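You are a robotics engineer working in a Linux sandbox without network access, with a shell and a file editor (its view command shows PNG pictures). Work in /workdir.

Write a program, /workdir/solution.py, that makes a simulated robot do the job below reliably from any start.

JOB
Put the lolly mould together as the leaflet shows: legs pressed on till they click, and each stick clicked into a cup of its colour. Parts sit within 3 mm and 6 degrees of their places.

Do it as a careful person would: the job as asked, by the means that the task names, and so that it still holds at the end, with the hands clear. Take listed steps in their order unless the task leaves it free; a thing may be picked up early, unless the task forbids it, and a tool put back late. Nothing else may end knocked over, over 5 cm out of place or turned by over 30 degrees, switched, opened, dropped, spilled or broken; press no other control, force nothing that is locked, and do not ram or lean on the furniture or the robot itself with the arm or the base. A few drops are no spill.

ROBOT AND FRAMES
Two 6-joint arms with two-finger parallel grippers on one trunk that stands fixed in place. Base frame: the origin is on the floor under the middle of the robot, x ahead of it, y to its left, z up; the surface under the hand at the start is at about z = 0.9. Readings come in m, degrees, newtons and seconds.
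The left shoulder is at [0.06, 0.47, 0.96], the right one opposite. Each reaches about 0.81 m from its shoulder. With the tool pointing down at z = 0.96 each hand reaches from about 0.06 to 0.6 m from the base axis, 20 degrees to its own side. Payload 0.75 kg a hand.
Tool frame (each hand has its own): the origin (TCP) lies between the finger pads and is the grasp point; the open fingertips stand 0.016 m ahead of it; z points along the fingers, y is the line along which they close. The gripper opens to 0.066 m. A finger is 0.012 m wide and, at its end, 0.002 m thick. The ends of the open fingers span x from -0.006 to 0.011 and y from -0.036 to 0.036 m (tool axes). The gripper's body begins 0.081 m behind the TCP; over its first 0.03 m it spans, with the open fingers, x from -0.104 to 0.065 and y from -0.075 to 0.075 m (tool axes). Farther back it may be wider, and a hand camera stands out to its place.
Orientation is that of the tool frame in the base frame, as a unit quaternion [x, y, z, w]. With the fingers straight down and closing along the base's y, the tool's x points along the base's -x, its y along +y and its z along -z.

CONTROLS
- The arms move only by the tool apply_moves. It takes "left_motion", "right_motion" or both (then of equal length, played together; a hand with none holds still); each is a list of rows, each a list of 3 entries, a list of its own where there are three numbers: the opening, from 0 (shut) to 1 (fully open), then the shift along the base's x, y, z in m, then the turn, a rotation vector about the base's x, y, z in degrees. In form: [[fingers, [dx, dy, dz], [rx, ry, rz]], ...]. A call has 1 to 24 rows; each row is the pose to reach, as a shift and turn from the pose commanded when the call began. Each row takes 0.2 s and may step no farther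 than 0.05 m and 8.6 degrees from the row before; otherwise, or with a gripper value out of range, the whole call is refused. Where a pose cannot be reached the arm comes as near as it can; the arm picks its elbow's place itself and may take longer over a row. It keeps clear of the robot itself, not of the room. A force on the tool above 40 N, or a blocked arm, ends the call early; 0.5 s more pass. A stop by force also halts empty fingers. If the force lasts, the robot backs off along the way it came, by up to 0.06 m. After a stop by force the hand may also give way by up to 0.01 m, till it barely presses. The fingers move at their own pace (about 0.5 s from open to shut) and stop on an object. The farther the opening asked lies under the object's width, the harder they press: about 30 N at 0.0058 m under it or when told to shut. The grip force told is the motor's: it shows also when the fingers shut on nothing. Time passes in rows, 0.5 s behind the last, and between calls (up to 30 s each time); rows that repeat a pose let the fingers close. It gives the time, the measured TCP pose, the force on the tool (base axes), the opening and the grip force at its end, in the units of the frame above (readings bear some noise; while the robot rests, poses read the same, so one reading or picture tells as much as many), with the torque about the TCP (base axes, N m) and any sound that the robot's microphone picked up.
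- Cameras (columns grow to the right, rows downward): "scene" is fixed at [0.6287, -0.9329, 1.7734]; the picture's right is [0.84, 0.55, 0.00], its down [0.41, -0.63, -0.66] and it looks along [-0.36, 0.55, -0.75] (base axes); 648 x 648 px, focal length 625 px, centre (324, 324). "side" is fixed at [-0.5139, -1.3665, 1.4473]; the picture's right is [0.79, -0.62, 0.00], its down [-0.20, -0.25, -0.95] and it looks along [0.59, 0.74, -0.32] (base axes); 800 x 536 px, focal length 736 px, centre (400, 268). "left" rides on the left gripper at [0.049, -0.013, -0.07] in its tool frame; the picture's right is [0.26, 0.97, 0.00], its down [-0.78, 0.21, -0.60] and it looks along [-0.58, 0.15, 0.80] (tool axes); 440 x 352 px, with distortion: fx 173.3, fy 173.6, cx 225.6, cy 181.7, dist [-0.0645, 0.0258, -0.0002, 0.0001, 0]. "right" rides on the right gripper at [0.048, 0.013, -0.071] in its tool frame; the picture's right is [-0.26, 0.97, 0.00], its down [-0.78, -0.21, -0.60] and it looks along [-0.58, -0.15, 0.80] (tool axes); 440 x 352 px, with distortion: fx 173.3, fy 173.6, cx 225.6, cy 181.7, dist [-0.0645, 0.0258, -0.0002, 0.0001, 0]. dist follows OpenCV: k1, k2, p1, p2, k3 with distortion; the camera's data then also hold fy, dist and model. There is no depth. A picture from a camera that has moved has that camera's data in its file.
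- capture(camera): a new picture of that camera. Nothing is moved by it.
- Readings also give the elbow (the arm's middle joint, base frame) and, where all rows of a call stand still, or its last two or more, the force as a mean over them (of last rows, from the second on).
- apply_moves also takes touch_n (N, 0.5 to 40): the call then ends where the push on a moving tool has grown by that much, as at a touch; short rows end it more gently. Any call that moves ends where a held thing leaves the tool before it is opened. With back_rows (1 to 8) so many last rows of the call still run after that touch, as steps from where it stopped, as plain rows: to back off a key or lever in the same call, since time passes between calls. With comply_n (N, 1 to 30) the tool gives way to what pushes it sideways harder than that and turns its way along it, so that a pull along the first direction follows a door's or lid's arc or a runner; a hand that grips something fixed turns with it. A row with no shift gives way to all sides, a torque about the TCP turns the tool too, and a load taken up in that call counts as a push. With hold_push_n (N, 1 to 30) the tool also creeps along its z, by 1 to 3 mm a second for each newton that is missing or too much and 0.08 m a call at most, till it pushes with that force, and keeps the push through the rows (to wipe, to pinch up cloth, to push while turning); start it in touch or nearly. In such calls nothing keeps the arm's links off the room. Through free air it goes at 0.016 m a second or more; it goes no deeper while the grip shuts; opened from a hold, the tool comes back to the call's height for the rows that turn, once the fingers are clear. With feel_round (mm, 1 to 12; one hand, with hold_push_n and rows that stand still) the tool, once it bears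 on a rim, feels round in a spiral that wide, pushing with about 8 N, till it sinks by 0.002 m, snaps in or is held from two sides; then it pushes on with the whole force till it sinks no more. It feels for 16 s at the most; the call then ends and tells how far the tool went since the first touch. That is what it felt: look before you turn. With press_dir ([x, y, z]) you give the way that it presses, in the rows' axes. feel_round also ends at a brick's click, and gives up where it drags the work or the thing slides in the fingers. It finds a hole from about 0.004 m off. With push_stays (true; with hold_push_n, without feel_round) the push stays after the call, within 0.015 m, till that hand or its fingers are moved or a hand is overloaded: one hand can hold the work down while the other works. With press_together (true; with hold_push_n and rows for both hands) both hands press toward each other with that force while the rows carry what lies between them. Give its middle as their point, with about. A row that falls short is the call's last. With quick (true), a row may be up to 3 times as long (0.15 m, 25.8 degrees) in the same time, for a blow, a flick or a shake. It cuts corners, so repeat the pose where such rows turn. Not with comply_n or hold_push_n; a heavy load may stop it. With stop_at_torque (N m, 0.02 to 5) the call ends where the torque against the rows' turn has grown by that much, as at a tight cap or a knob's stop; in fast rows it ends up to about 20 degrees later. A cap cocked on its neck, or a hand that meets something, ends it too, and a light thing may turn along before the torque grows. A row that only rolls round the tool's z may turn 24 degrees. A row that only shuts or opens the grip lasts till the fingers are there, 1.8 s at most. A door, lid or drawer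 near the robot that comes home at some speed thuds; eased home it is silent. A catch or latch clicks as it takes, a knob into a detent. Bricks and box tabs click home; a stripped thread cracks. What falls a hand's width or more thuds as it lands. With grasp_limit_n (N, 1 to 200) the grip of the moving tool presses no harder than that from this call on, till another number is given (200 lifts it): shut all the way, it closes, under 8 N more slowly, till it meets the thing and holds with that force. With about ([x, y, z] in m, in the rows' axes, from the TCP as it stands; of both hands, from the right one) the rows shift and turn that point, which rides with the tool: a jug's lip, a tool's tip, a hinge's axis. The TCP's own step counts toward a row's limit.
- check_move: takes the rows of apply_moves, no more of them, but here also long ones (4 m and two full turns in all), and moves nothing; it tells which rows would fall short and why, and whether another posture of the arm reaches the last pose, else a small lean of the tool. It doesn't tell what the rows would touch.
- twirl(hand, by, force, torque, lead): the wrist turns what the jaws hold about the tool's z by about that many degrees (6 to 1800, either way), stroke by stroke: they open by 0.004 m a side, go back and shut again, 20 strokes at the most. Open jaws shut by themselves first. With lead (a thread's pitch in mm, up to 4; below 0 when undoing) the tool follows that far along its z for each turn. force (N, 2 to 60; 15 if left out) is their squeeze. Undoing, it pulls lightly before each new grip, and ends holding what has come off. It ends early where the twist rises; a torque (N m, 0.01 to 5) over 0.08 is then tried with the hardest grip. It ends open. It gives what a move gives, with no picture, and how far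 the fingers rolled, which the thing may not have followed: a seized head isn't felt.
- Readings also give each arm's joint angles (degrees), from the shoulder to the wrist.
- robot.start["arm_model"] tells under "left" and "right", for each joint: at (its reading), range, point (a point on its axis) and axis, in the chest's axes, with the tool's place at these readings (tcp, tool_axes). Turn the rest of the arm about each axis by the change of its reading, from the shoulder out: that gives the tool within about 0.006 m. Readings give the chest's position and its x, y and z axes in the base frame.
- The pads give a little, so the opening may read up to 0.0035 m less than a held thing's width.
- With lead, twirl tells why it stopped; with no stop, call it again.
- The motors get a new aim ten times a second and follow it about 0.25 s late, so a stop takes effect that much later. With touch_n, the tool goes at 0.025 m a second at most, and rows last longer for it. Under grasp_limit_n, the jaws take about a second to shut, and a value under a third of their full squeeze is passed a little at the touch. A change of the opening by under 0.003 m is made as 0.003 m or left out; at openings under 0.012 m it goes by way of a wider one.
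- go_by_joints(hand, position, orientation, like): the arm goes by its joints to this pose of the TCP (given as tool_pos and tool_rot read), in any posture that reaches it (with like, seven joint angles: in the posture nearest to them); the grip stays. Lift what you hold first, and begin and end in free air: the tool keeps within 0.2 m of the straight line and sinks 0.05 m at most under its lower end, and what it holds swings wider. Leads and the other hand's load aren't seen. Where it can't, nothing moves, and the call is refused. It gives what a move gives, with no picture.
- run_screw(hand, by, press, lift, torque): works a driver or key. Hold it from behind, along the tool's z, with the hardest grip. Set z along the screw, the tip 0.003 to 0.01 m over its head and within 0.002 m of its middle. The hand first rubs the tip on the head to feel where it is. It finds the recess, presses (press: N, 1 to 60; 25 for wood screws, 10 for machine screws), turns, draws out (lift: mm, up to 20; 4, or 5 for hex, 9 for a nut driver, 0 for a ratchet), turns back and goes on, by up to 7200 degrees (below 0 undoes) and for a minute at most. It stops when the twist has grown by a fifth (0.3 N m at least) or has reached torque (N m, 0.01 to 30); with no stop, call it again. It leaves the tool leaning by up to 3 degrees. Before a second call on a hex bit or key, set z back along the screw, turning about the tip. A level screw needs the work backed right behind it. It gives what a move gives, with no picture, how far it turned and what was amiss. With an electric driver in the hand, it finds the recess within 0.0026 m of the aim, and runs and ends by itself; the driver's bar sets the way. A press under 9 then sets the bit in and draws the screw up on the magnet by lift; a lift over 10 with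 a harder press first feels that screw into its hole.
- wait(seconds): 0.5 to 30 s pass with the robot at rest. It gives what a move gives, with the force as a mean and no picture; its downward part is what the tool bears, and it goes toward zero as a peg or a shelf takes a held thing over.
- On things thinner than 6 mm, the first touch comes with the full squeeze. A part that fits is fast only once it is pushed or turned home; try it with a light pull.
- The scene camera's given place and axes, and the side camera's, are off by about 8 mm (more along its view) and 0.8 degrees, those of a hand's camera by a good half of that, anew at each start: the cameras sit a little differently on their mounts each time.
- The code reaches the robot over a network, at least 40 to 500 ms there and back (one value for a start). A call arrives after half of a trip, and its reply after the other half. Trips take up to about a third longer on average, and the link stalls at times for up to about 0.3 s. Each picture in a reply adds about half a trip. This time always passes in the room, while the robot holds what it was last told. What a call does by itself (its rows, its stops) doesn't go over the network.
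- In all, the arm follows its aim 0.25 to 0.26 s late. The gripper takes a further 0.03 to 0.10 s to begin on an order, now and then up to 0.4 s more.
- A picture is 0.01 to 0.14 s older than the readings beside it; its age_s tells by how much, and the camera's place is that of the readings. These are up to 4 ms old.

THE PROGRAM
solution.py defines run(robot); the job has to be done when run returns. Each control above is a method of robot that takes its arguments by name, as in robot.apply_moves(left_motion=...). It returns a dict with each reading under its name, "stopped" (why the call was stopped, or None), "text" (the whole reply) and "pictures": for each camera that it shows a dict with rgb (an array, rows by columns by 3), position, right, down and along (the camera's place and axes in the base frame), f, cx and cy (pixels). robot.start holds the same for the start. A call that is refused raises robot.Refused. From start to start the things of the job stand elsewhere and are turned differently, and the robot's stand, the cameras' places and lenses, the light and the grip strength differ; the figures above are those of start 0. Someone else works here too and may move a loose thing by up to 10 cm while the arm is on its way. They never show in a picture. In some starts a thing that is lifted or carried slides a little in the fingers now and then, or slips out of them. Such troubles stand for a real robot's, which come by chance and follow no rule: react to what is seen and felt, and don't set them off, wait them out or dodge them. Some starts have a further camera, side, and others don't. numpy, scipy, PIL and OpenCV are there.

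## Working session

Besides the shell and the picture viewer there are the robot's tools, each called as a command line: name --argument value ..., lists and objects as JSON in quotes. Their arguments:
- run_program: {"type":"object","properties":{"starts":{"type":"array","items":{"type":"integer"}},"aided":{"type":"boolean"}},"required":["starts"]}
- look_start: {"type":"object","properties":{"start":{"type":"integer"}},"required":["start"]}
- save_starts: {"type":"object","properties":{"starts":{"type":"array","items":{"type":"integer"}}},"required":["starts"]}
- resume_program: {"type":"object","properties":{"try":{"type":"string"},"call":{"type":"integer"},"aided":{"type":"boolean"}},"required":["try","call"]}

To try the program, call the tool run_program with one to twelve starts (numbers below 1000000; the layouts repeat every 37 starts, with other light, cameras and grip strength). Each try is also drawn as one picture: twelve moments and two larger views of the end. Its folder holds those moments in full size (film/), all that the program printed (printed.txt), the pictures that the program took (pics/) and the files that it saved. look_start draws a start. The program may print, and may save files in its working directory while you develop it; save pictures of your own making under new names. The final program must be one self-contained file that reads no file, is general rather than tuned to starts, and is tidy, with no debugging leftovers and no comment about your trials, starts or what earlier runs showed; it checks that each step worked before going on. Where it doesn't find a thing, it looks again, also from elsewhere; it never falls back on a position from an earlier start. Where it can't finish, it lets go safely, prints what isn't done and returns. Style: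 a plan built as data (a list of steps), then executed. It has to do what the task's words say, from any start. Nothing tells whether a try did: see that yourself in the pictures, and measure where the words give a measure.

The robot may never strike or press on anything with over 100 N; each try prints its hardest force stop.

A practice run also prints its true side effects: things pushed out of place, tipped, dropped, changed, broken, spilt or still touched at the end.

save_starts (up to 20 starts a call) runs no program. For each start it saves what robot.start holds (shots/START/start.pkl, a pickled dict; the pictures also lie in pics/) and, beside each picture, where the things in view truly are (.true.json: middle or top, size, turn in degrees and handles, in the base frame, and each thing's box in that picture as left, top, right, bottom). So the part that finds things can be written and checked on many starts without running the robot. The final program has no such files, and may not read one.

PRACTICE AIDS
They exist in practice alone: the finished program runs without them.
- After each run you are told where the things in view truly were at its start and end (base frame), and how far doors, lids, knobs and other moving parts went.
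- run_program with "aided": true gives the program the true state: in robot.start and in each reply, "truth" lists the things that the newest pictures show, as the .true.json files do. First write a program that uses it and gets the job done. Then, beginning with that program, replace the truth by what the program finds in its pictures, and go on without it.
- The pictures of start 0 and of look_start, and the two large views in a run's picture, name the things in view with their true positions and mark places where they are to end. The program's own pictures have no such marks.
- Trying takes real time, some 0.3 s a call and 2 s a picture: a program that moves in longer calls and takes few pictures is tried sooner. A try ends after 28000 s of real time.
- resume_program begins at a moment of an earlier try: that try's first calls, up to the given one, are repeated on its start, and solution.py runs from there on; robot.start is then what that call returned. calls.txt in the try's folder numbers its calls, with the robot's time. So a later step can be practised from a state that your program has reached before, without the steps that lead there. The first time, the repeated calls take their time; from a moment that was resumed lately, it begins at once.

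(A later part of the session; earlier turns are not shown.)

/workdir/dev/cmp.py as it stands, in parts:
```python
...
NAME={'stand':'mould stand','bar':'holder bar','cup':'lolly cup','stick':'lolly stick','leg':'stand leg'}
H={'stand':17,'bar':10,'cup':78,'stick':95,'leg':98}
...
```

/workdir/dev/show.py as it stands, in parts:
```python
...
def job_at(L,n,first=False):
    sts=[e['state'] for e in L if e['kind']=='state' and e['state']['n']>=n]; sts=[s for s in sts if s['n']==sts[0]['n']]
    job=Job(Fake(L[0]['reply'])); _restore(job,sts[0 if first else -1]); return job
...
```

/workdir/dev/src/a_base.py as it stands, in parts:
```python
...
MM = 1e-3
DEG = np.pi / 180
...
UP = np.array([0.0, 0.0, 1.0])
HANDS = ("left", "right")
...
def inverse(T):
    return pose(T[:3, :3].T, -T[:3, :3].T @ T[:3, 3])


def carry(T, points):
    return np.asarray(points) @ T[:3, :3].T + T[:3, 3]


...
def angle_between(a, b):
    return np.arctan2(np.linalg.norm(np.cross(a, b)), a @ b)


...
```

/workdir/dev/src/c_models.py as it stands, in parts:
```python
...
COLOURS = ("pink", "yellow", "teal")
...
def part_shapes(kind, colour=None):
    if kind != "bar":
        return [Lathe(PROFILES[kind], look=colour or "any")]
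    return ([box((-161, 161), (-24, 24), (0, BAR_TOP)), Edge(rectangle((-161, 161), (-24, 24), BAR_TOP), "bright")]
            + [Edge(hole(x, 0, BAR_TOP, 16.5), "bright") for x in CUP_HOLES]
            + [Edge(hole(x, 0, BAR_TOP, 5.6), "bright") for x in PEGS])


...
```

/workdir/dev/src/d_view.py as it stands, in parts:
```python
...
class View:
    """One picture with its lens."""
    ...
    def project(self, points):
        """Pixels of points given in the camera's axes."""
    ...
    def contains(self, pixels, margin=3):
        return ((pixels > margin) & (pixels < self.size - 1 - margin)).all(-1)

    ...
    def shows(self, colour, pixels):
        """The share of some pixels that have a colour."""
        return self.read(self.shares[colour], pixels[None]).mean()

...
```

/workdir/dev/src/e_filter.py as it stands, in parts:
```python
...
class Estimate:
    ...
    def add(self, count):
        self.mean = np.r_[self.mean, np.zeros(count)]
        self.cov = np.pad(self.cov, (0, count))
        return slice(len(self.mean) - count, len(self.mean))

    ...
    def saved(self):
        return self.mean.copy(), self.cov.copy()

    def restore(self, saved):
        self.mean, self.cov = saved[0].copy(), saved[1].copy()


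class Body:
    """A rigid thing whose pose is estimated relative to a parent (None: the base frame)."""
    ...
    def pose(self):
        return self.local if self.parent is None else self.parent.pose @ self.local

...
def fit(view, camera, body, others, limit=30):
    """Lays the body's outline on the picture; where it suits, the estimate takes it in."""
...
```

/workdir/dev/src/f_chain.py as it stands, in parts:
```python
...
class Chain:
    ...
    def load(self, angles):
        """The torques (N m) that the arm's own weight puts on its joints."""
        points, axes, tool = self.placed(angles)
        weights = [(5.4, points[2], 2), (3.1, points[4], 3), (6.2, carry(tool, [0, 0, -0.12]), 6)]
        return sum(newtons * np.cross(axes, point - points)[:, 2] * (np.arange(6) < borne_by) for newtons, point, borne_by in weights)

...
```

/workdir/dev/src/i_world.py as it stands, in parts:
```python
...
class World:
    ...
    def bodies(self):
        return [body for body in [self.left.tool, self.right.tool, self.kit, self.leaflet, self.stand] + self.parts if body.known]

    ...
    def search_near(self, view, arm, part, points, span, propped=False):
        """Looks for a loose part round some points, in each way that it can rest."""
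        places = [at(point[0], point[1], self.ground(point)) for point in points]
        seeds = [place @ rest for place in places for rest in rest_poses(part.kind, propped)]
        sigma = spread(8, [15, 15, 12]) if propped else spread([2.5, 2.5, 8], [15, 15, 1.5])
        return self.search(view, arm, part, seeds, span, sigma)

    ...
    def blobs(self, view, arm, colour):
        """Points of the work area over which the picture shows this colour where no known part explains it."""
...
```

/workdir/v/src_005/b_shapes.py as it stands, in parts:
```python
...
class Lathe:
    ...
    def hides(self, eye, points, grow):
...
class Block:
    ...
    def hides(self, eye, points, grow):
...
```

```bash
cd /workdir/dev; cat src/l_*.py; cat hook.py; cat brief.py
```

```text
# ---------------------------------------------------------------- the job

class Seating:
    """How a kind of part is fitted. Lengths are in mm, heights count from the seat."""

    def __init__(self, on, z, halts, end, inside, clicks, vague=None):
        self.on, self.z = on, z     # what bears it, and the seat's height on that
        self.halts = halts          # the heights at which it is lined up, with tolerances
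        self.end = end              # how far it is then lowered
        self.inside = inside        # how low it gets only when it is in
        self.clicks = clicks        # whether it has to be pressed till it clicks
        self.vague = vague          # how well the hand's own camera should tell the seat's place


SEATINGS = {
    "leg": Seating("stand", STAND_FLOOR, [(36, 8), (19, 1.1)], end=7, inside=10.5, clicks=True, vague=0.4),
    "bar": Seating("stand", STAND_FLOOR + SHOULDER, [(48, 8), (21, 1.1)], end=0, inside=5, clicks=False),
    "cup": Seating("bar", BAR_TOP - COLLAR, [(75, 3.5), (25, 2.5)], end=2, inside=9, clicks=False, vague=1.0),
    "stick": Seating("cup", CUP_TOP - DISC, [(64, 6), (13, 1.2)], end=0, inside=3.2, clicks=True, vague=0.45),
}
PUSHES = (23, 27, 32)       # N
# Where to aim (mm beside the seat, in the part's axes) when a part does not go in.
AIMS = [(0, 0), (0, 0), (-1.8, 0), (1.8, 0), (0, 1.8), (0, -1.8), (-3.5, 0), (3.5, 0)]
ATTEMPTS = 8


class Step:
    """One part to fit: its kind, its place along the stand (mm, toward the robot's right) and its colour."""

    def __init__(self, kind, x=0, colour=None):
        self.kind, self.x, self.colour, self.seating = kind, x, colour, SEATINGS[kind]

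    def __str__(self):
        return " ".join(filter(None, [self.colour, self.kind, f"at {self.x} mm"]))


PLAN = ([Step("leg", x) for x in PEGS[::-1]] + [Step("bar")]
        + [Step(kind, x, colour) for kind in ("cup", "stick") for x, colour in zip(CUP_HOLES, COLOURS * 2)])


class Job:
    def __init__(self, robot):
        self.world = World(robot)
        self.hands = Hands(self.world)
        self.done = {}      # the fitted part for each (kind, x)

    def ready(self, step):
        """Whether what bears the step's part is in place."""
        needs = {"leg": [], "bar": [("leg", x) for x in PEGS], "cup": [("bar", 0)], "stick": [("cup", step.x)]}
        return all(need in self.done for need in needs[step.kind])

    def support(self, step):
        """What bears a step's part, and the seat's pose on it."""
        seating = step.seating
        if seating.on == "cup":
            return self.done["cup", step.x], at(z=seating.z * MM)
        return getattr(self.world, seating.on), at(step.x * MM, 0, seating.z * MM)

    def planner(self, step, part):
        support, local = self.support(step)
        return Planner(self.world, part, support, support.pose @ local, step.seating)

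    def holder(self):
        return next((arm for arm in self.world.arms[::-1] if arm.held), None)

    def choose(self, step):
        """A planner and a route for the part that is in a hand, or else for a loose one that suits the step."""
        world, arm = self.world, self.holder()
        loose = [part for part in world.parts if part not in world.seated and (part.kind, part.colour) == (step.kind, step.colour)]
        if not any(part.known for part in loose):
            world.find(loose[0], world.kit.pose[:3, 3])
        for part in [arm.held] if arm else sorted((part for part in loose if part.known), key=lambda part: part.pose[1, 3]):
            planner = self.planner(step, part)
            route = planner.from_hand(arm) if arm else planner.from_rest()
            if route.cost < np.inf:
                return planner, route
        if not arm:
            world.lost.update({part: part.pose[:3, 3] for part in loose if part.known})
            for part in loose:
                part.known = False
        raise Failed(f"no {step.kind} could be taken")

    def fetch(self, step):
        """Gets a part for the step into the right hand."""
        planner, route = self.choose(step)
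        for _ in range(4):
            if not self.holder():
                self.hands.take(route.arm, planner.part, route.grip, route.spin)
            if route.then == "hand over":
                self.hands.hand_over(planner)
            if route.then != "set down":
                return
            self.hands.set_down(route.arm, route.spot)
            planner = self.planner(step, planner.part)
            route = planner.from_rest()
            if route.cost == np.inf:
                break
        raise Failed(f"the {planner.part} could not be brought to the right hand")

    def observe(self, support):
        """Looks at the held part and at what is to bear it. The bar hides that from its own hand, so the other one looks."""
        world, part = self.world, self.world.right.held
        view = self.hands.check_hold(world.right, support)
        if part is world.bar:
            view = world.look(world.left, part)
        trusted, self.hands.doubted = part is self.hands.doubted, part
        if not trusted and not view.fits[part] and view.fits[part].count > 24:
            raise Failed(f"the {part} is not seen in the fingers")
        fits = [result for body, result in view.fits.items() if body is world.stand or body in world.seated]
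        if not any(fits) and sum(result.count for result in fits) > 40:
            world.lose(world.stand)
            raise Failed("the stand is not where it was")

    def push_home(self, step, target):
        """Lowers the lined-up part, and presses it if it has to click. Tells whether it is home."""
        world, arm, seating = self.world, self.world.right, step.seating
        part, clicks = arm.held, arm.clicks
        with suppress(Failed):
            arm.glide(carrying(arm, target(), seating.end), pace=5 * MM, free=False)
        part.loosen(spread([0.3, 3, 0.3], [1, 0.2, 1]), PINCH)
        if part is world.bar:
            world.stand.loosen(spread([0, 0, 0.3], [1, 1, 0]))
            self.observe(world.stand)
        above = part.off(target())[1]
        inside = above < seating.inside * MM
        if step.kind == "leg" and not inside:       # it stands on top of the peg, which tells its height
            motion = adjoint(inverse(part.pose)) @ (part.jacobian() - world.stand.jacobian())
            world.estimate.measure(motion[5], (PEG_TOP - STAND_FLOOR - 0.5) * MM - above, 0.8 * MM)
        if inside and seating.clicks:
            for newtons in PUSHES:
                if arm.clicks == clicks:
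                    with suppress(Failed):
                        arm.press(newtons)
            arm.press(0)
        world.stand.loosen(spread([0, 0, 0.8], [2.5, 2.5, 0]) / (1 if seating.on == "stand" else 2))
        return arm.clicks > clicks if seating.clicks else inside

    def insert(self, step, support, local):
        """Lines the held part up and pushes it home, feeling round its place if it does not go in."""
        arm = self.world.right
        for number, aim in enumerate(AIMS):
            def target():
                return support.pose @ local @ at(*np.multiply(aim, MM))
            for index, (height, tolerance) in enumerate(step.seating.halts):
                if index:
                    arm.glide(carrying(arm, target(), height), pace=9 * MM)
                if index or not number:
                    self.hands.line_up(arm, target, height, tolerance, lambda: self.observe(support))
            if self.push_home(step, target):
                return
        arm.hold = Grip(step.kind, arm.hold.tool, arm.hold.width, seats=step.kind == "bar")
        raise Failed(f"the {arm.held} does not go in")

    def seat(self, step):
        world, hands, arm = self.world, self.hands, self.world.right
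        part, grip = arm.held, arm.hold
        support, local = self.support(step)
        rise, (_, i) = step.seating.halts[0][0], self.planner(step, part).fitting(grip)
        if i is None:
            raise Failed(f"the {part} cannot be fitted with this grip")
        local = local @ grip.spins[i]
        hands.aim = support.pose @ local @ grip.tool
        world.make_way(arm, hands.aim)
        world.travel(arm, carrying(arm, support.pose @ local, rise + 3))
        if part is world.bar:
            world.face(world.left, carry(world.stand.pose, [-0.05, 0, 0.05]), 0.27, slant=45 * DEG)
        try:
            self.insert(step, support, local)
        except Failed:
            arm.glide(raised(arm.tool.pose, max(0, rise * MM - part.off(support.pose @ local)[1])))
            raise
        part.put(support, local, spread(1.5, 1.5))
        hands.let_go(arm, grip)
        world.make_way(arm, hands.aim)
        if not step.seating.clicks:
            self.verify(part, support, local)
        part.put(support, local, spread(0.1, 0.3) if part is world.bar else spread(0.5, [0.5, 0.5, 0.3]))
        self.done[step.kind, step.x] = part
        if step.kind == "leg":
            world.join(part, step.x)
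        else:
            world.seated.add(part)

    def verify(self, part, support, local):
        """Sees that a part which does not click has stayed in its place, if need be from farther off too."""
        world, arm = self.world, self.world.right
        for distance in (None, 0.18, 0.26):
            if distance:
                world.inspect(arm, carry(part.pose, part.middle), distance)
            if world.look(arm, part).fits[part]:
                beside, above, tilt = part.off(support.pose @ local)
                if beside < 4.5 * MM and abs(above) < 3.5 * MM and tilt < 5 * DEG:
                    return
        world.lose(part)
        raise Failed(f"the {part} does not sit in its place")

    def perform(self, step):
        self.world.setbacks = []
        for _ in range(ATTEMPTS):
            try:
                self.world.survey()
                self.fetch(step)
                self.seat(step)
                return
            except Failed as trouble:
                print(f"{step}: {trouble}")
            self.world.setbacks.append(self.hands.aim)
            with suppress(Failed):
                self.hands.sort_out()
        for _ in range(3):
            with suppress(Failed):
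                self.put_away(step)

    def put_away(self, step):
        """Sets down what is still in a hand."""
        arm = self.holder()
        if arm:
            planner = self.planner(step, arm.held)
            route = planner.set_down(arm, {arm.hold: 0}, planner.spots(True) + planner.spots(False))
            if route.cost < np.inf:
                return self.hands.set_down(arm, route.spot)
            part = arm.held
            drop = carry(part.pose, part.points)[:, 2].min() - self.world.ground(part.pose[:3, 3])
            with suppress(Failed):
                arm.glide(self.hands.above_ground(arm, raised(arm.tool.pose, -drop)), pace=5 * MM, free=False)
            self.world.lose(part)
            self.hands.let_go(arm, arm.hold)


def run(robot):
    job = Job(robot)
    for step in PLAN:
        if job.ready(step):
            job.perform(step)
    for arm in job.world.arms:
        with suppress(Failed):
            job.world.park(arm)
    undone = [str(step) for step in PLAN if (step.kind, step.x) not in job.done]
    print("Not done: " + ", ".join(undone) if undone else "The mould is put together.")


# ================================================================ development hook
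import pickle as _pk, time as _tm, traceback as _tb, base64 as _b64, zlib as _zl
np.set_printoptions(precision=1, suppress=True, linewidth=200)
_LOG = []; _NOW = [0.0, 0]; _JOB = []; _T0 = _tm.time()
def _say(*a):
    print('%4d %5.0f' % (_NOW[1], _NOW[0]), *a, file=_OUT); _OUT.flush()
class _Spy:
    def __init__(s, robot):
        s.r = robot; s.start = robot.start; s.Refused = robot.Refused
        _LOG.append(dict(kind='start', reply=dict(robot.start)))
    def __getattr__(s, name):
        def call(**kw):
            t = _tm.time(); rep = getattr(s.r, name)(**kw); _NOW[1] += 1; _NOW[0] = rep.get('time_s', _NOW[0])
            _LOG.append(dict(kind=name, kw=kw, reply=dict(rep), real=_tm.time() - t, n=_NOW[1]))
            extra = [l for l in rep['text'].split('\n') if l and not l.startswith(('time_s', 'left', 'right', 'chest', 'stops so far', 'head pan'))]
            if name != 'capture' and (rep['stopped'] or extra): _say('   REPLY', rep['stopped'], extra)
            return rep
        return call
def _bodies(w): return w.__dict__.setdefault("_B", [w.left.tool, w.right.tool, w.left.camera, w.right.camera, w.kit, w.leaflet, w.stand] + w.parts)
def _state(job):
    w = job.world; B = _bodies(w); ix = lambda b: None if b is None else B.index(b)
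    return dict(mean=w.estimate.mean.copy(), cov=w.estimate.cov.copy(), bodies=[(ix(b.parent), b.anchor.copy(), b.known) for b in B],
                arms=[(None, a.lead.copy(), a.opening, a.backdrop is None, ix(a.held), (a.held.kind, a.hold.tool, a.hold.width, a.hold.seats) if a.held else None, a.gap) for a in w.arms],
                seated=[ix(p) for p in w.seated], steps=[ix(job.done.get((s.kind, s.x))) for s in PLAN], lost={ix(b): p for b, p in w.lost.items()}, n=_NOW[1], t=_NOW[0])
def _restore(job, st):
    w = job.world; B = _bodies(w); g = lambda i: None if i is None else B[i]
    w.estimate.restore((st['mean'], st['cov']))
    for b, (p, a, k) in zip(B, st['bodies']): b.parent, b.anchor, b.known = g(p), a, k
    for a, (play, lead, opening, looks, held, hold, gap) in zip(w.arms, st['arms']):
        a.lead, a.opening, a.held = lead, opening, g(held); a.backdrop = None
        a.hold = None if not a.held else GRIPS[a.held.kind][hold] if isinstance(hold, int) else Grip(*hold[:3], seats=hold[3])
        a.gap = gap; a.tool.reshape(hand_shapes(gap)); a.tool.gains = a.tool.gains_at(a.tool.anchor); a.angles = a.chain.solve(a.tool.anchor)[0]
    w.seated = {B[i] for i in st['seated']}
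    job.done = {(s.kind, s.x): B[i] for s, i in zip(PLAN, st['steps']) if i is not None}; w.lost = {B[i]: p for i, p in st.get('lost', {}).items()}
    for (k, x), p in job.done.items():
        if k == 'leg' and p not in w.seated: w.join(p, x)
    _NOW[:] = st['t'], st['n']
def _wrap(cls, name, before=None, after=None):
    f = getattr(cls, name)
    def g(self, *a, **k):
        if before: before(self, *a, **k)
        r = f(self, *a, **k)
        if after: after(r, self, *a, **k)
        return r
    setattr(cls, name, g)
def _mark(tag):
    _LOG.append(dict(kind='state', tag=tag, state=_state(_JOB[0])))
def _watched(view, self, arm, *parts):
    _mark('watch ' + arm.hand); e = inverse(arm.tool.anchor) @ arm.tool.pose
    held = ''
    if arm.held:
        d = arm.held.local @ arm.hold.tool; held = ' held %s %s' % (rotvec(d) / DEG, (carry(d, PINCH) - PINCH) / MM)
    _say('   watch', arm.hand[0], ' '.join('%s %.2f/%d/%.1f%s' % (b.kind, f.score, f.count, f.surprise, '' if f else '!') for b, f in view.fits.items() if f.count > 5), 'err', rotvec(e) / DEG, e[:3, 3] / MM, held)
def _install():
    _wrap(Job, '__init__', after=lambda r, self, robot: (_JOB.append(self), _bodies(self.world)))
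    _wrap(Job, 'fetch', lambda self, step: (_mark('fetch'), _say('FETCH', step, 'real %.0f' % (_tm.time() - _T0))))
    _wrap(Job, 'seat', lambda self, step: (_mark('seat'), _say('SEAT', step)))
    _wrap(Hands, 'take', lambda self, arm, part, grip, spin: _say(' take', arm.hand, part, 'lean %.0f' % -np.degrees(np.arctan2(grip.tool[2, 0], -grip.tool[2, 2])), 'w %.0f' % (grip.width / MM), part.pose[:3, 3] / MM))
    _wrap(Hands, 'hand_over', lambda self, *a: (_mark('hand over'), _say(' hand over')))
    _wrap(Hands, 'set_down', lambda self, arm, spot: (_mark('set down'), _say(' set down', spot[:3, 3] / MM)))
    _wrap(World, 'look', after=_watched)
    _wrap(Failed, '__init__', lambda self, why: _say('!! FAILED', why))
    _wrap(Job, 'push_home', after=lambda r, self, step, target: (_mark('pushed'), _say('  PUSHED', step.kind, r)))
    _wrap(Arm, 'grip', after=lambda r, self, o: _say('   grip', self.hand[0], 'gap %.1f' % (self.gap / MM), 'F', self.force))
    _wrap(Arm, 'press', after=lambda r, self, *a, **k: _say('   press', a, 'F', self.force, 'pos', self.tool.anchor[:3, 3] / MM))
    _wrap(Arm, 'glide', after=lambda r, self, *a, **k: _say('   glide', self.hand[0], 'miss', (self.tool.pose[:3, 3] - a[-1][:3, 3]) / MM, rotvec(self.tool.pose @ inverse(a[-1])) / DEG, 'F', self.force))
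    _wrap(Body, 'off', after=lambda r, self, place: _say('   off %.1f up %.1f tilt %.1f' % (r[0] / MM, r[1] / MM, r[2] / DEG), (self.pose[:3, 3] - place[:3, 3]) / MM))
    _wrap(World, 'inspect', lambda self, arm, point, *a: _say(' inspect', arm.hand, point / MM))
    _wrap(World, 'scan', after=lambda r, self, *a, **k: (_mark('scan ' + a[1].hand), _say('   missing', [str(p) for p in self.parts if not p.known])))
    _wrap(World, 'search', after=lambda r, self, view, arm, body, *a: _say('   search', body, r, body.pose[:3, 3] / MM if r else ''))
_real_run = run
def run(robot):
    global _OUT
    _OUT = open('trace.txt', 'w')
    _install()
    try:
        spy = _Spy(robot)
        if _RESUME:
            st, start = _pk.loads(_zl.decompress(_b64.b64decode(_RESUME)))
            spy.start = start; _LOG[0] = dict(kind='start', reply=start, resume=st)
            _wrap(Job, '__init__', after=lambda r, self, robot: _restore(self, st))
            _perform = Job.perform; Job.perform = lambda self, step: (step.kind, step.x) in self.done or _perform(self, step)
        (_EXPERIMENT or _real_run)(spy)
    except BaseException:
        _say(_tb.format_exc()); print(_tb.format_exc()[-600:])
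    finally:
        _say('END real %.0f' % (_tm.time() - _T0)); print('calls', _NOW[1], 'robot s', _NOW[0], 'real s %.0f' % (_tm.time() - _T0))
        _pk.dump(_LOG, open('log.pkl', 'wb'))
_EXPERIMENT = None
_RESUME = None
"brief.py RUN...: one line per step"
import sys,glob,re
for run in sys.argv[1:]:
  for f in sorted(glob.glob(f'/workdir/runs/{run}*/trace.txt')):
    print('==',f); line=''
    for l in open(f):
        m=re.match(r'\s*(\d+)\s+(\d+)\s+(.*)',l)
        if not m: print(l.rstrip()); continue
        n,t,x=m.groups(); w=x.split()
        if w[0]=='FETCH': print(line); line=f'{n}/{t}s '+' '.join(w[1:-2]).replace(' mm','')+':'
        elif w[0]=='take': i=w.index('lean'); line+=f' T{w[1][0]}{w[i+1]}w{w[i+3]}'
        elif x.startswith('hand over'): line+=f' H@{n}'
        elif x.startswith('set down'): line+=f' S@{n}'
        elif w[0]=='SEAT': line+=f' seat@{n}'
        elif w[0]=='press' and w[1]!='(0,)': line+=' p'+w[1].strip('(,)')
        elif w[0]=='PUSHED': line+=' +' if w[2]=='True' else f' -@{n}'
        elif w[0]=='!!': line+=f' [{n}: {x[10:90]}]'
        elif w[0]=='inspect': line+=' i'+w[1][0]
        elif w[0]=='REPLY' and 'snap' not in x and not x.startswith("REPLY None ['stops so far"): line+=f' <{n} {x[6:70]}>'
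        elif w[0]=='END': line+=f' END {n}/{t}s'
    print(line)
```

```bash
cd /workdir/dev; cat show.py; echo ------; cat t_bar.py; echo ------; cat lib.py; echo -----; cat mock.py; echo ----; cat build.py; ls /workdir/runs
```

```text
"show.py RUN n1 n2 ... : overlays of the estimate after these capture calls"
from lib import *
import sys
_here=os.path.dirname(os.path.abspath(__file__))
def load(run): return pickle.load(open(glob.glob(f'/workdir/runs/{run}*/log.pkl')[0],'rb'))
_h=open(_here+'/hook.py').read(); _NOW=[0,0]
exec(_h[_h.index('def _bodies'):_h.index('def _wrap')])
class Fake:
    class Refused(Exception): pass
    def __init__(s,d): s.start=d
def job_at(L,n,first=False):
    sts=[e['state'] for e in L if e['kind']=='state' and e['state']['n']>=n]; sts=[s for s in sts if s['n']==sts[0]['n']]
    job=Job(Fake(L[0]['reply'])); _restore(job,sts[0 if first else -1]); return job
def call(L,n): return next(e for e in L if e.get('n')==n)
def overlay(L,n,s=2,crop=None,bare=False):
    e=call(L,n); h=e['kw']['camera']; p=e['reply']['pictures'][h]; W=job_at(L,n,True).world; arm=W.arms[HANDS.index(h)]
    B=[] if bare else [b for b in W.bodies() if b.drawn and b.kind!='tool']
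    im=draw(View(p),arm.camera,B,W.bodies(),s=s,rgb=p['rgb'])
    if crop: im=im[int(crop[1]*s):int(crop[3]*s),int(crop[0]*s):int(crop[2]*s)].copy()
    cv2.putText(im,str(n),(4,16),0,.55,(255,255,255),2); return im
if __name__=='__main__':
    kw=dict(a.split('=') for a in sys.argv[2:] if '=' in a); L=load(sys.argv[1])
    ims=[overlay(L,int(n),float(kw.get('s',1.6)),eval(kw.get('crop','None')),'bare' in kw) for n in sys.argv[2:] if '=' not in n]
    cv2.imwrite('/workdir/v/a.png',tile(ims,int(kw.get('c',2))))
------
from cmp import *
import show
np.set_printoptions(precision=1,suppress=True,floatmode='fixed',sign='+',linewidth=200)
def before(L,n):
    i=next(i for i,e in enumerate(L) if e.get('n')==n and e['kind']=='capture')
    j=max(j for j in range(i) if L[j]['kind']=='state')
    job=Job(Fake(L[0]['reply'])); show._restore(job,L[j]['state'])
    for e in L[j:i]:
        if e['kind']=='apply_moves':
            for a in job.world.arms: a.take_in(e['reply'])
    for a in job.world.arms: a.robot=SimpleNamespace(capture=lambda camera,r=L[i]['reply']:r)
    return job,L[i]['reply']
def rel(W,truth):
    def T(name):
        t=[t for t in truth if t['name']==name][0]; return np.array(t['centre']),t['yaw']
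    out=[]
    legs=[np.array(t['centre']) for t in truth if t['name']=='stand leg']
    cb,yb=T('holder bar'); eb=carry(W.bar.pose,[0,0,.005])-cb
    for x in PEGS:
        p=carry(W.stand.pose,[x*MM,0,.052]); l=min(legs,key=lambda l:np.linalg.norm(l-p)); out.append(((p-l-eb)/MM)[:2])
    return np.array(out).ravel()
def merge(W):
    legs=[p for p in W.seated if p.kind=='leg']
    W.stand.reshape(stand_shapes()+[Lathe([(r,z+STAND_FLOOR) for r,z in PROFILES['leg']],(x,0),'any') for x in PEGS])
    for p in legs: W.seated.remove(p); p.known=False
if __name__=='__main__':
  for run,ns in (('008_start5',(69,72,76,79,86,99)),('008_start62',(70,73)),('007_start32',None)):
    L=load(run)
    ns=ns or [e['n'] for e in L if e['kind']=='capture' and e['kw']['camera']=='left' and 130<e['n']<142]
    for n in ns:
        s=f'{run} {n}'
        for mode in range(3):
            job,rep=before(L,n); W=job.world
            if mode: merge(W)
            if mode==2: W.stand.loosen(spread([0,0,.6],[2.5,2.5,0]))
            v=W.look(W.left,*W.seated,W.bar); f=v.fits[W.stand]; s+=' | %s %.2f/%d'%(rel(W,rep['truth']),f.score,f.count)
        print(s)
------
import glob,pickle,json,os,time
_here=os.path.dirname(os.path.abspath(__file__))
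for _f in sorted(glob.glob(_here+'/src/*.py')): exec(compile(open(_f).read(),_f,'exec'))
np.set_printoptions(precision=3, suppress=True, linewidth=200)
def campose(p):
    R=np.array([p['right'],p['down'],p['along']],float).T
    u,_,v=np.linalg.svd(R); return pose(u@v,p['position'])
def toolpose(st,h): return pose(Rotation.from_quat(st[h+'_tool_rot']).as_matrix(),st[h+'_tool_pos'])
def draw(view,camera,bodies,others=None,s=2,rgb=None):
    im=cv2.resize(np.ascontiguousarray((view.image if rgb is None else rgb)[...,::-1]).astype(np.uint8),None,fx=s,fy=s,interpolation=cv2.INTER_CUBIC)
    for b in bodies:
        o=Outline(view,camera,b,others or bodies)
        if o.count==0: continue
        off,cl,amid=view.find_edges(o.pixels,o.normals,o.looks,2)
        for p,f,c,a in zip(o.pixels,off,cl,amid):
            col=(0,200,0) if c>.25 and abs(f)<1 else (255,0,0) if a else (0,0,255)
            cv2.circle(im,tuple(np.rint(((p+.5)*s-.5)*8).astype(int)),6,col,-1,cv2.LINE_AA,3)
    return im
def tile(ims,cols):
    ims=list(ims)+[ims[0]*0]*(-len(ims)%cols)
    return np.vstack([np.hstack(ims[i:i+cols]) for i in range(0,len(ims),cols)])
def truth_pose(t):
    kind={'mould stand':'stand','holder bar':'bar','lolly cup':'cup','lolly stick':'stick','stand leg':'leg'}.get(t['name'])
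    if kind is None: return None,None
    R=rot([0,0,t['yaw']*DEG])
    if kind=='stick' and t['tilt']>30: R=None
    c=np.array(t['centre'],float)
    if R is None: return kind,None
    h={'stand':17,'bar':10,'cup':78,'stick':95,'leg':98}[kind]
    return kind,pose(R,c-UP*h*MM/2)
def colour_of(view,campose_,T,h):
    px=view.project(carry(inverse(campose_),carry(T,np.array([[0,0,z] for z in np.linspace(.03,h,6)]))))
    return px
-----
"kinematic mock: true layouts, perfect perception; catches logic and planning errors"
from t_plan import *
import traceback
class Mock:
    class Refused(Exception): pass
    def __init__(s,d):
        s.start=d; s.T={h:toolpose(d,h) for h in HANDS}; s.gap={h:.066 for h in HANDS}; s.width={h:0 for h in HANDS}; s.calls=s.pics=s.rows=0; s.t=0
    def reply(s):
        r=dict(stopped=None,text='',time_s=s.t)
        for h in HANDS: r.update({h+'_tool_pos':s.T[h][:3,3],h+'_tool_rot':Rotation.from_matrix(s.T[h][:3,:3]).as_quat(),h+'_wrist_force':[0,0,0],h+'_finger_gap':s.gap[h],h+'_gripper_force':0})
        return r
    def apply_moves(s,**kw):
        s.calls+=1; n=0
        for h in HANDS:
            rows=kw.get(h+'_motion')
            if not rows: continue
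            assert len(rows)<=24; last=(np.zeros(3),np.eye(3)); n=len(rows)
            for g,d,rv in rows:
                R=rot(np.array(rv)*DEG)
                if np.linalg.norm(np.array(d)-last[0])>.05 or np.linalg.norm(rotvec(R@last[1].T))>8.6*DEG: raise s.Refused('row too long')
                last=(np.array(d),R)
            s.T[h]=pose(R@s.T[h][:3,:3],s.T[h][:3,3]+d); s.gap[h]=max(g*.066,s.width[h]) if g<.01 else g*.066
        s.t+=.5+.2*n; return s.reply()
    def capture(s,camera):
        s.pics+=1; s.t+=.5; return dict(pictures={camera:s.start['pictures'][camera]})
import lib
lib.fit=lambda view,camera,body,others,limit=30: Fit(body,100,100,0)
lib.PLAY=np.full(6,1e-5); lib.PLAY_PER_LOAD=np.zeros(6); Chain.load=lambda s,a: np.zeros(6); _p=Arm.press
def pr(s,n): s.clicks+=1; s.robot.calls+=1; s.robot.t+=2
Arm.press=pr
_c=Hands.close_on
def c(self,arm,part,grip,spin): arm.robot.width[arm.hand]=grip.width; return _c(self,arm,part,grip,spin)
Hands.close_on=c
def play(s):
    import t_plan
    t_plan.Fake=Mock; W=true_world(s); job=Job.__new__(Job); job.world=W; job.hands=Hands(W); job.done={}; t0=time.time(); R=W.left.robot; out=[]
    for step in PLAN:
        try: job.fetch(step); job.seat(step)
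        except Failed as e:
            out.append(f'{step}: {e} @'+'>'.join(f.name for f in traceback.extract_tb(e.__traceback__)[1:])); break
    print(s,'cpu %.0f calls %d pics %d robot %.0f s'%(time.time()-t0,R.calls,R.pics,R.t),out,flush=True)
if __name__=='__main__':
    for s in map(int,sys.argv[1:]): play(s)
----
"build.py [final] | [exp=FILE] [resume=RUN:CALL]"
import sys,glob,pickle,zlib,base64,os
d=os.path.dirname(os.path.abspath(__file__))
src=''.join(open(f).read() for f in sorted(glob.glob(d+'/src/*.py')))
args=dict((a.split('=')+[''])[:2] for a in sys.argv[1:])
if 'final' not in args:
    src+=open(d+'/hook.py').read()
    if 'exp' in args: src+='\n'+open(args['exp']).read()+'\n_EXPERIMENT = experiment\n'
    if 'resume' in args:
        run,n=args['resume'].split(':'); L=pickle.load(open(glob.glob(f'/workdir/runs/{run}*/log.pkl')[0],'rb'))
        st=[e['state'] for e in L if e['kind']=='state' and e['state']['n']==int(n)][-1]
        start=dict(L[0]['reply']); start['pictures']={c:{k:v for k,v in p.items() if k!='rgb'} for c,p in start['pictures'].items()}
        src+='\n_RESUME = %r\n'%base64.b64encode(zlib.compress(pickle.dumps((st,start)))).decode()
open('/workdir/solution.py','w').write(src); compile(src,'s','exec'); print(len(src.split('\n')),'lines')
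003_start0
004_start0
004_start5
005_start0
005_start5
006_start5
007_start32
007_start5
008_start5
008_start62
009_start51
009_start60
009_start66
009_start73
```

```bash
cd /workdir/dev; python3 brief.py 009; grep -n "search\|missing\|inspect" /workdir/runs/009_start51/trace.txt | head -70
```

```text
== /workdir/runs/009_start51/trace.txt
 il ir il
7/34s leg at 146: Tr32w18 seat@13 p23 p27 +
24/71s leg at -146: Tl32w18 S@29 Tr32w18 seat@41 -@50 p23 +
59/132s bar at 0: Tl12w14 H@64 seat@74 +
91/188s pink cup at -110: Tl32w36 S@96 Tr42w36 seat@110 +
118/248s yellow cup at -66: Tl32w36 [120: the yellow cup is not where it was] il
122/258s yellow cup at -66: Tl32w36 S@130 Tr42w36 seat@142 +
150/319s teal cup at -22: Tl32w36 S@156 Tr42w36 seat@169 +
177/374s pink cup at 22: Tl32w36 S@182 Tr42w36 seat@195 +
203/427s yellow cup at 66: Tl32w36 S@210 Tr42w36 seat@223 +
231/481s teal cup at 110: Tl32w36 S@239 Tr32w36 seat@253 +
263/536s pink stick at -110: Tl60w39 H@269 seat@278 p23 +
288/589s yellow stick at -66: Tr50w15 [291: the yellow stick is not where it was] ir ir ir ir
300/625s yellow stick at -66: Tr50w15 seat@305 p23 +
317/665s teal stick at -22: Tl107w6 [319: the teal stick is not where it was] il
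321/679s teal stick at -22: Tl90w6 H@326 seat@336 p23 +
345/737s pink stick at 22: Tl90w6 [347: the pink stick is not where it was] il
349/752s pink stick at 22: Tl70w39 H@355 seat@365 p23 +
374/807s yellow stick at 66: [374: no stick could be taken] ir ir ir ir ir
384/830s yellow stick at 66: Tr22w15 [386: the yellow stick is not where it was] ir ir ir ir ir
396/864s yellow stick at 66: Tr32w15 [402: the fingers missed the yellow stick]
402/880s yellow stick at 66: Tr32w15 [404: the yellow stick is not where it was] ir ir ir ir ir ir ir ir ir ir ir
427/941s yellow stick at 66: Tr125w6 <431 stopped in row 1 (right hand): the force on the tool passed its > [431: the right arm stopped: stopped in row 1 (right hand): the force on the tool pass]
433/966s yellow stick at 66: Tr125w6 [435: the yellow stick is not where it was] ir ir ir ir ir ir ir ir ir ir ir il il
460/1019s yellow stick at 66: Tl60w39 H@466 seat@476 -@482 p23 +
490/1077s teal stick at 110: Tl60w39 H@498 seat@509 -@515 p23 + END 526/1149s
== /workdir/runs/009_start60/trace.txt
 il ir il
6/34s leg at 146: Tr32w18 seat@12 p23 p27 +
24/73s leg at -146: Tl42w18 S@29 Tr32w18 seat@41 p23 +
53/139s bar at 0: Tl12w14 H@58 seat@68 -@79 -@86 -@93 -@101 -@108 +
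120/255s pink cup at -110: Tl22w36 S@127 Tr32w36 seat@139 +
148/324s yellow cup at -66: Tr57w36 seat@153 +
162/363s teal cup at -22: Tl32w36 S@167 Tr32w36 seat@181 +
191/429s pink cup at 22: Tl22w36 S@198 Tr32w36 seat@209 +
218/489s yellow cup at 66: Tl32w36 S@223 Tr32w36 seat@236 +
245/548s teal cup at 110: Tl32w36 S@250 Tr32w36 seat@263 +
271/606s pink stick at -110: Tr50w15 seat@276 p23 +
286/638s yellow stick at -66: Tr42w15 seat@292 p23 +
302/670s teal stick at -22: Tr57w15 seat@308 -@316 -@321 -@326 p23 +
334/731s pink stick at 22: Tl90w6 [336: the pink stick is not where it was] il
338/748s pink stick at 22: Tl70w39 H@344 seat@354 p23 +
364/815s yellow stick at 66: Tl60w39 H@370 seat@380 p23 +
390/876s teal stick at 110: Tl70w39 H@395 [397: a move was refused: row 5 steps farther than a row can; nothing moved]
398/903s teal stick at 110: H@398 seat@408 p23 + END 418/945s
== /workdir/runs/009_start66/trace.txt
 il ir il il ir il
12/39s leg at 146: Tr22w18 seat@18 p23 p27 +
28/74s leg at -146: Tl42w18 S@33 Tr32w18 seat@44 p23 p27 +
54/133s bar at 0: Tl-0w14 H@59 seat@68 +
83/190s pink cup at -110: Tl32w36 S@89 Tr32w36 seat@100 +
108/255s yellow cup at -66: Tr22w36 seat@113 +
122/286s teal cup at -22: Tr42w36 seat@127 +
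136/318s pink cup at 22: Tl22w36 S@141 Tr22w36 seat@152 +
161/377s yellow cup at 66: Tl22w36 S@168 Tr32w36 seat@181 +
189/438s teal cup at 110: Tl32w36 S@194 Tr42w36 seat@205 +
213/490s pink stick at -110: Tl90w6 H@221 seat@232 p23 +
242/555s yellow stick at -66: Tr32w15 seat@247 p23 +
257/586s teal stick at -22: Tr50w15 seat@262 p23 +
271/618s pink stick at 22: Tl70w39 H@277 seat@286 p23 +
295/676s yellow stick at 66: Tl60w39 H@301 seat@312 p23 +
323/742s teal stick at 110: Tr57w15 seat@329 p23 + END 341/782s
== /workdir/runs/009_start73/trace.txt
 il ir il il
9/41s leg at 146: Tr22w18 seat@15 -@22 p23 p27 +
32/80s leg at -146: Tl32w18 S@37 Tr32w18 seat@49 p23 p27 +
59/138s bar at 0: Tl-0w14 H@64 seat@75 +
89/196s pink cup at -110: Tl32w36 S@96 Tr32w36 seat@109 +
118/261s yellow cup at -66: Tr42w36 seat@123 +
131/291s teal cup at -22: Tr22w36 seat@139 +
149/323s pink cup at 22: Tl32w36 S@157 Tr42w36 seat@168 +
177/377s yellow cup at 66: Tl32w36 S@184 Tr42w36 seat@196 +
204/432s teal cup at 110: Tl32w36 S@210 Tr42w36 seat@221 +
231/484s pink stick at -110: Tr50w15 seat@236 p23 +
249/516s yellow stick at -66: Tr74w15 seat@254 p23 +
265/552s teal stick at -22: Tr57w15 seat@271 -@279 p23 +
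289/600s pink stick at 22: Tl70w39 H@295 seat@305 p23 +
314/659s yellow stick at 66: Tl60w39 H@320 seat@332 p23 +
342/720s teal stick at 110: Tl70w39 H@348 seat@359 p23 + END 371/783s
1:   0     0  inspect left [370. 170. 900.]
3:   3     8    search bar True [392.3 226.5 914. ]
4:   3     8    search pink stick True [433.1 350.9 956.6]
5:   3     8    search yellow cup False 
6:   3     8    search yellow stick False 
7:   3     8    search yellow cup False 
8:   3     8    search yellow stick False 
9:   3     8    search teal cup False 
10:   3     8    search teal stick False 
11:   3     8    missing ['yellow stick', 'yellow stick', 'teal stick', 'yellow cup', 'yellow cup', 'teal cup']
12:   3     8  inspect right [ 444.6 -182.3  900. ]
14:   5    22    search stand True [ 456.9 -176.1  900. ]
15:   5    22    search yellow cup False 
16:   5    22    search yellow stick False 
17:   5    22    search yellow cup False 
18:   5    22    search yellow stick True [ 715.5 -267.7  902.3]
19:   5    22    missing ['teal stick', 'yellow cup', 'yellow cup', 'teal cup']
20:   5    22  inspect left [461.5 172.  930. ]
22:   7    34    search yellow cup False 
23:   7    34    search yellow cup True [505.9  87.5 920.9]
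24:   7    34    search teal stick True [568.8 187.1 936.8]
25:   7    34    missing []
168: 120   255  inspect left [506.6  88.2 929.6]
170: 122   258    missing []
371: 291   600  inspect right [ 678.1 -263.4  928.6]
373: 294   608    search yellow stick False 
374: 294   608    missing ['yellow stick']
375: 294   608    search yellow stick False 
376: 294   608    missing ['yellow stick']
377: 294   608  inspect right [ 675.7 -183.5  928.7]
379: 296   614    search yellow stick False 
380: 296   614    missing ['yellow stick']
381: 296   614    search yellow stick False 
382: 296   614    missing ['yellow stick']
383: 296   614  inspect right [ 680.6 -343.4  928.5]
385: 298   621    missing ['yellow stick']
386: 298   621    missing ['yellow stick']
387: 298   621  inspect right [ 758.1 -260.9  928.5]
389: 300   625    search yellow stick False 
390: 300   625    missing ['yellow stick']
391: 300   625    search yellow stick True [ 610.9 -240.1  961.9]
392: 300   625    missing []
423: 319   674  inspect left [568.  146.4 929.2]
425: 321   679    search teal stick True [618.7 227.7 934.2]
426: 321   679    missing []
458: 347   748  inspect left [448.2 395.5 929.6]
460: 349   752    missing []
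490: 374   807  inspect right [ 611.1 -239.6  928.7]
492: 376   811    search yellow stick False 
493: 376   811    missing ['yellow stick']
494: 376   811    search yellow stick False 
495: 376   811    missing ['yellow stick']
496: 376   811  inspect right [ 608.6 -159.6  928.8]
498: 378   815    search yellow stick False 
499: 378   815    missing ['yellow stick']
500: 378   815    search yellow stick False 
501: 378   815    missing ['yellow stick']
502: 378   815  inspect right [ 613.6 -319.5  928.6]
504: 380   820    search yellow stick False 
505: 380   820    missing ['yellow stick']
506: 380   820    search yellow stick False 
507: 380   820    missing ['yellow stick']
508: 380   820  inspect right [ 691.1 -237.1  928.6]
510: 382   824    search yellow stick False 
511: 382   824    missing ['yellow stick']
512: 382   824    search yellow stick False 
513: 382   824    missing ['yellow stick']
514: 382   824  inspect right [ 541.1 -241.7  928.7]
516: 384   830    search yellow stick False 
517: 384   830    missing ['yellow stick']
```

```bash
cd /workdir/dev; cat t_plan.py | head -60; cat cmp.py | head -30; python3 - <<'E'
import json,glob,collections
c=collections.Counter()
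for s in range(37):
    names=set()
    for f in glob.glob(f'/workdir/shots/{s}/pics/*.true.json'):
        d=json.load(open(f))
        for t in (d if isinstance(d,list) else d.get('things',d)):
            names.add(t['name'] if isinstance(t,dict) else t)
    c.update(names)
print(c)
E
```

```text
from lib import *
from t_world import CUPC,STC
import sys
class Fake:
    class Refused(Exception): pass
    def __init__(s,d): s.start=d
def things(s):
    th={}
    for f in glob.glob(f'/workdir/shots/{s}/pics/*.true.json'):
        j=json.load(open(f))
        for t in (j if isinstance(j,list) else j['things']): th[(t['name'],tuple(t['centre']))]=t
    return list(th.values())
def lying_pose(t):
    # truth yaw of a lying stick: heading of its own x axis; both senses are tried by the caller
    T=at(yaw=(t['yaw']+LY)*DEG)@lying('stick')[0]; c=carry(T,[0,0,.0475]); return shifted(T,np.r_[np.array(t['centre'][:2])-c[:2],TABLE])
LY=0
def true_world(s):
    d=pickle.load(open(f'/workdir/shots/{s}/start.pkl','rb')); W=World(Fake(d)); th=things(s); z=spread(0,0)
    bar=[truth_pose(t)[1] for t in th if t['name']=='holder bar'][0]; K=at(*bar[:2,3],TABLE,yaw_of(bar))
    W.kit.put(None,K,z); W.leaflet.put(W.kit,np.eye(4),z); W.bar.put(W.kit,at(z=.014),z)
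    loose=[]
    def new(k,c): return next(p for p in W.parts if not p.known and p.kind==k and (c=='?' or p.colour==c))
    for t in th:
        k,T=truth_pose(t)
        if k=='stand': W.stand.put(None,at(*T[:2,3],TABLE,(yaw_of(T)%np.pi)-np.pi),z)
        elif k=='leg': new(k,None).put(None,T,z)
        elif k in('cup','stick'):
            if T is None: loose.append((k,lying_pose(t))); continue
            x,y,_=(inverse(K)@T)[:3,3]/MM; sl=min(KIT_SLOTS,key=lambda v:abs(v-x))
            if abs(sl-x)<4 and abs(y-KIT_ROWS[k])<4: new(k,(CUPC if k=='cup' else STC)[sl]).put(None,T,z)
            else: loose.append((k,T))
    for k,T in loose: new(k,'?').put(None,T,z)
    return W
def seats():
    b=STAND_FLOOR+SHOULDER; c=b+BAR_TOP-COLLAR; order=list(zip(CUP_HOLES,COLOURS*2))
    return ([('leg',None,at(x*MM,0,STAND_FLOOR*MM),.022) for x in PEGS[::-1]]+[('bar',None,at(z=b*MM),.025)]
      +[('cup',col,at(x*MM,0,c*MM+.003),.073) for x,col in order]+[('stick',col,at(x*MM,0,(c+CUP_TOP-DISC)*MM),.064) for x,col in order])
def lean_of(T): return np.degrees(np.arctan2(T[2,0],-T[2,2]))
if __name__=='__main__':
  for s in map(int,sys.argv[1:]):
    W=true_world(s); out=[]; t0=time.time()
    for kind,col,local,rise in seats():
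        cands=[p for p in W.parts if (p.kind,p.colour)==(kind,col) and p not in W.seated]
        p=min(cands,key=lambda p:p.pose[1,3]); t=time.time()
        pl=Planner(W,p,W.stand.pose@local,rise); r=pl.from_rest()
        ly='~' if abs(p.pose[2,2])<.5 else ''
        out.append('%s%s:%s%s %.0f %s'%(kind[0],ly,{'seat':'D','hand over':'H','set down':'S',None:'NONE'}[r.then],r.arm.hand[0] if r.arm else '',r.cost,'%.0f'%-lean_of(r.grip.tool) if r.arm else 'seatgrips %d'%len(pl.seat_costs)))
        p.put(W.stand,shifted(local,-UP*.003*(kind=='cup')),spread(0,0)); W.seated.add(p)
    print(s,'%.0fs'%(time.time()-t0),' | '.join(out),flush=True)
"cmp.py RUN from to: estimate minus truth (mm) at each look"
from show import *
NAME={'stand':'mould stand','bar':'holder bar','cup':'lolly cup','stick':'lolly stick','leg':'stand leg'}
H={'stand':17,'bar':10,'cup':78,'stick':95,'leg':98}
def diff(b,truth):
    c=carry(b.pose,[0,0,H[b.kind]*MM/2]); ts=[t for t in truth if t['name']==NAME[b.kind]]
    if not ts: return None
    t=min(ts,key=lambda t:np.linalg.norm(c-t['centre'])); d=(c-t['centre'])/MM
    if np.linalg.norm(d)>30: return None
    x='%s%s'%(b.kind[:3],d)
    if b.kind in('stand','bar'): x+='y%+.1f'%((yaw_of(b.pose)/DEG-t['yaw']+90)%180-90)
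    if b.kind!='stand': x+='t%.1f/%.1f'%(angle_between(b.pose[:3,2],UP)/DEG,t['tilt'])
    return x
if __name__=='__main__':
    np.set_printoptions(precision=1,suppress=True,floatmode='fixed',sign='+')
    L=load(sys.argv[1]); a,b=int(sys.argv[2]),int(sys.argv[3])
    for e in L:
        if e['kind']=='capture' and a<=e['n']<=b:
            W=job_at(L,e['n'],True).world; arm=W.arms[HANDS.index(e['kw']['camera'])]
            near=min((p for p in W.parts if p.known and p.kind!='bar'),key=lambda p:np.linalg.norm(carry(p.pose,[0,0,.07])-arm.tool.pose[:3,3]),default=W.bar)
            print(e['n'],arm.hand[0],'*' if arm.held else ' ',' '.join(filter(None,[diff(x,e['reply']['truth']) for x in (W.stand,W.bar,near) if x.known])),'cam',arm.camera.local[:3,3]/MM)
Counter({'lolly stick': 37, 'lolly cup': 37, 'mould stand': 37, 'holder bar': 37, 'stand leg': 37})
```

```bash
cd /workdir/dev; cat > t_loose.py <<'E'
"features of loose-part detections, true and false"
from t_bar import *
import sys
def hidden(camera,body,others,pts):
    eye=camera.pose[:3,3]; P=carry(body.pose,pts); h=np.zeros(len(P),bool)
    for o in others:
        if o is body: continue
        I=inverse(o.pose)
        for s in o.solids: h|=s.hides(carry(I,eye),carry(I,P),0.5*MM)
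    return h
def hull_mask(view,arm,part):
    m=np.zeros(view.size[::-1],np.uint8); seen=carry(inverse(arm.camera.pose)@part.pose,part.points)
    if seen[:,2].min()>.01:
        hull=cv2.convexHull(np.int32(view.project(seen))); cv2.polylines(cv2.fillConvexPoly(m,hull,1),[hull],True,1,5)
    return m>0
def feats(W,view,arm,part):
    pts=part.points*[.6,.6,1]; pts[:,2]=pts[:,2].clip(3*MM,pts[:,2].max()-3*MM)
    px=view.project(carry(inverse(arm.camera.pose)@part.pose,pts)); vis=view.contains(px)&~hidden(arm.camera,part,W.bodies(),pts)
    fill=view.shows(part.colour,px[vis]) if vis.any() else 0
    mask=view.shares[part.colour]>.5
    for p in W.parts:
        if p is not part and p.known and p.colour==part.colour: mask&=~hull_mask(view,arm,p)
    n,lab=cv2.connectedComponents(np.uint8(mask)); own=hull_mask(view,arm,part)
    ids=[i for i in range(1,n) if (own&(lab==i)).sum()>5]; blob=np.isin(lab,ids)
    spill=(blob&~own).sum()/max(1,(blob&own).sum())
    sv=W.estimate.saved(); r=W.fit(view,arm,part,4); W.estimate.restore(sv)
    hsv=cv2.cvtColor(view.image/255,cv2.COLOR_RGB2HSV)[blob&own]
    return vis.mean(),fill,spill,r.score,r.hits,r.count,np.median((hsv[:,0]+90)%360-90) if len(hsv) else 0,np.median(hsv[:,1]) if len(hsv) else 0
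if __name__=='__main__':
  import lib; lib.WORK_AREA=((-400,-200),(800,450))
  for run in sys.argv[1:]:
    L=load(run); alltruth=None
    scans={e['state']['n'] for e in L if e['kind']=='state' and e['tag'].startswith('scan')}
    caps=[e for e in L if e['kind']=='capture']
    for k,e in enumerate(caps):
        if e['n'] not in scans and k%6: continue
        W=job_at(L,e['n']).world; arm=W.arms[HANDS.index(e['kw']['camera'])]; view=View(e['reply']['pictures'][arm.hand])
        if not W.kit.known: continue
        for p in W.parts:
            if p.colour and p.parent is None: p.known=False
        extra={(k,c):Body(W.estimate,k,part_shapes(k,c),c) for k in('cup','stick') for c in COLOURS}; W.parts+=list(extra.values())
        for c in COLOURS:
            for pt in W.blobs(view,arm,c):
                for kind in ('cup','stick'):
                  for prop in (False,True)[:1+(k%4==0)]:
                    p=extra[kind,c]; sv=W.estimate.saved()
                    if W.search_near(view,arm,p,[pt],30*MM,prop):
                        mid=carry(p.pose,[0,0,H[kind]*MM/2]); ts=[t for t in e['reply']['truth'] if t['name']==NAME[kind]]
                        t=min(ts,key=lambda t:np.linalg.norm(mid-t['centre']),default=None); d=np.linalg.norm(mid-t['centre'])/MM if t else 999
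                        print(run,e['n'],c,kind,'prop' if prop else 'flat','d %.0f dt %.0f'%(d,angle_between(p.pose[:3,2],UP)/DEG-t['tilt'] if t else 0),'kit %.0f %.0f %.0f'%tuple(carry(inverse(W.kit.pose),mid)/MM),'dist %.0f'%(np.linalg.norm(mid-arm.camera.pose[:3,3])/MM),'vis %.2f fill %.2f spill %.2f score %.2f hits %d count %d hue %.0f sat %.2f'%feats(W,view,arm,p),flush=True)
                    p.known=False; W.estimate.restore(sv)
E
(timeout 560 python3 t_loose.py 009_start51 009_start66 008_start5 > /tmp/l1.txt 2>&1 &) ; timeout 560 python3 t_loose.py 009_start60 009_start73 008_start62 007_start32 > /tmp/l2.txt 2>&1; sleep 5; wc -l /tmp/l1.txt /tmp/l2.txt; tail -3 /tmp/l1.txt
```

```text
   81 /tmp/l1.txt
  142 /tmp/l2.txt
  223 total
009_start66 46 yellow cup prop d 12 dt 4 kit 242 81 45 dist 184 vis 0.62 fill 1.00 spill 0.00 score 0.88 hits 28 count 32 hue 40 sat 0.83
009_start66 72 yellow cup flat d 5 dt 1 kit 230 79 42 dist 198 vis 0.73 fill 1.00 spill 0.00 score 0.84 hits 27 count 32 hue 39 sat 0.83
009_start66 85 pink cup prop d 49 dt 142 kit -2 159 34 dist 164 vis 0.00 fill 0.00 spill 7.00 score 0.75 hits 30 count 49 hue -4 sat 0.50
```

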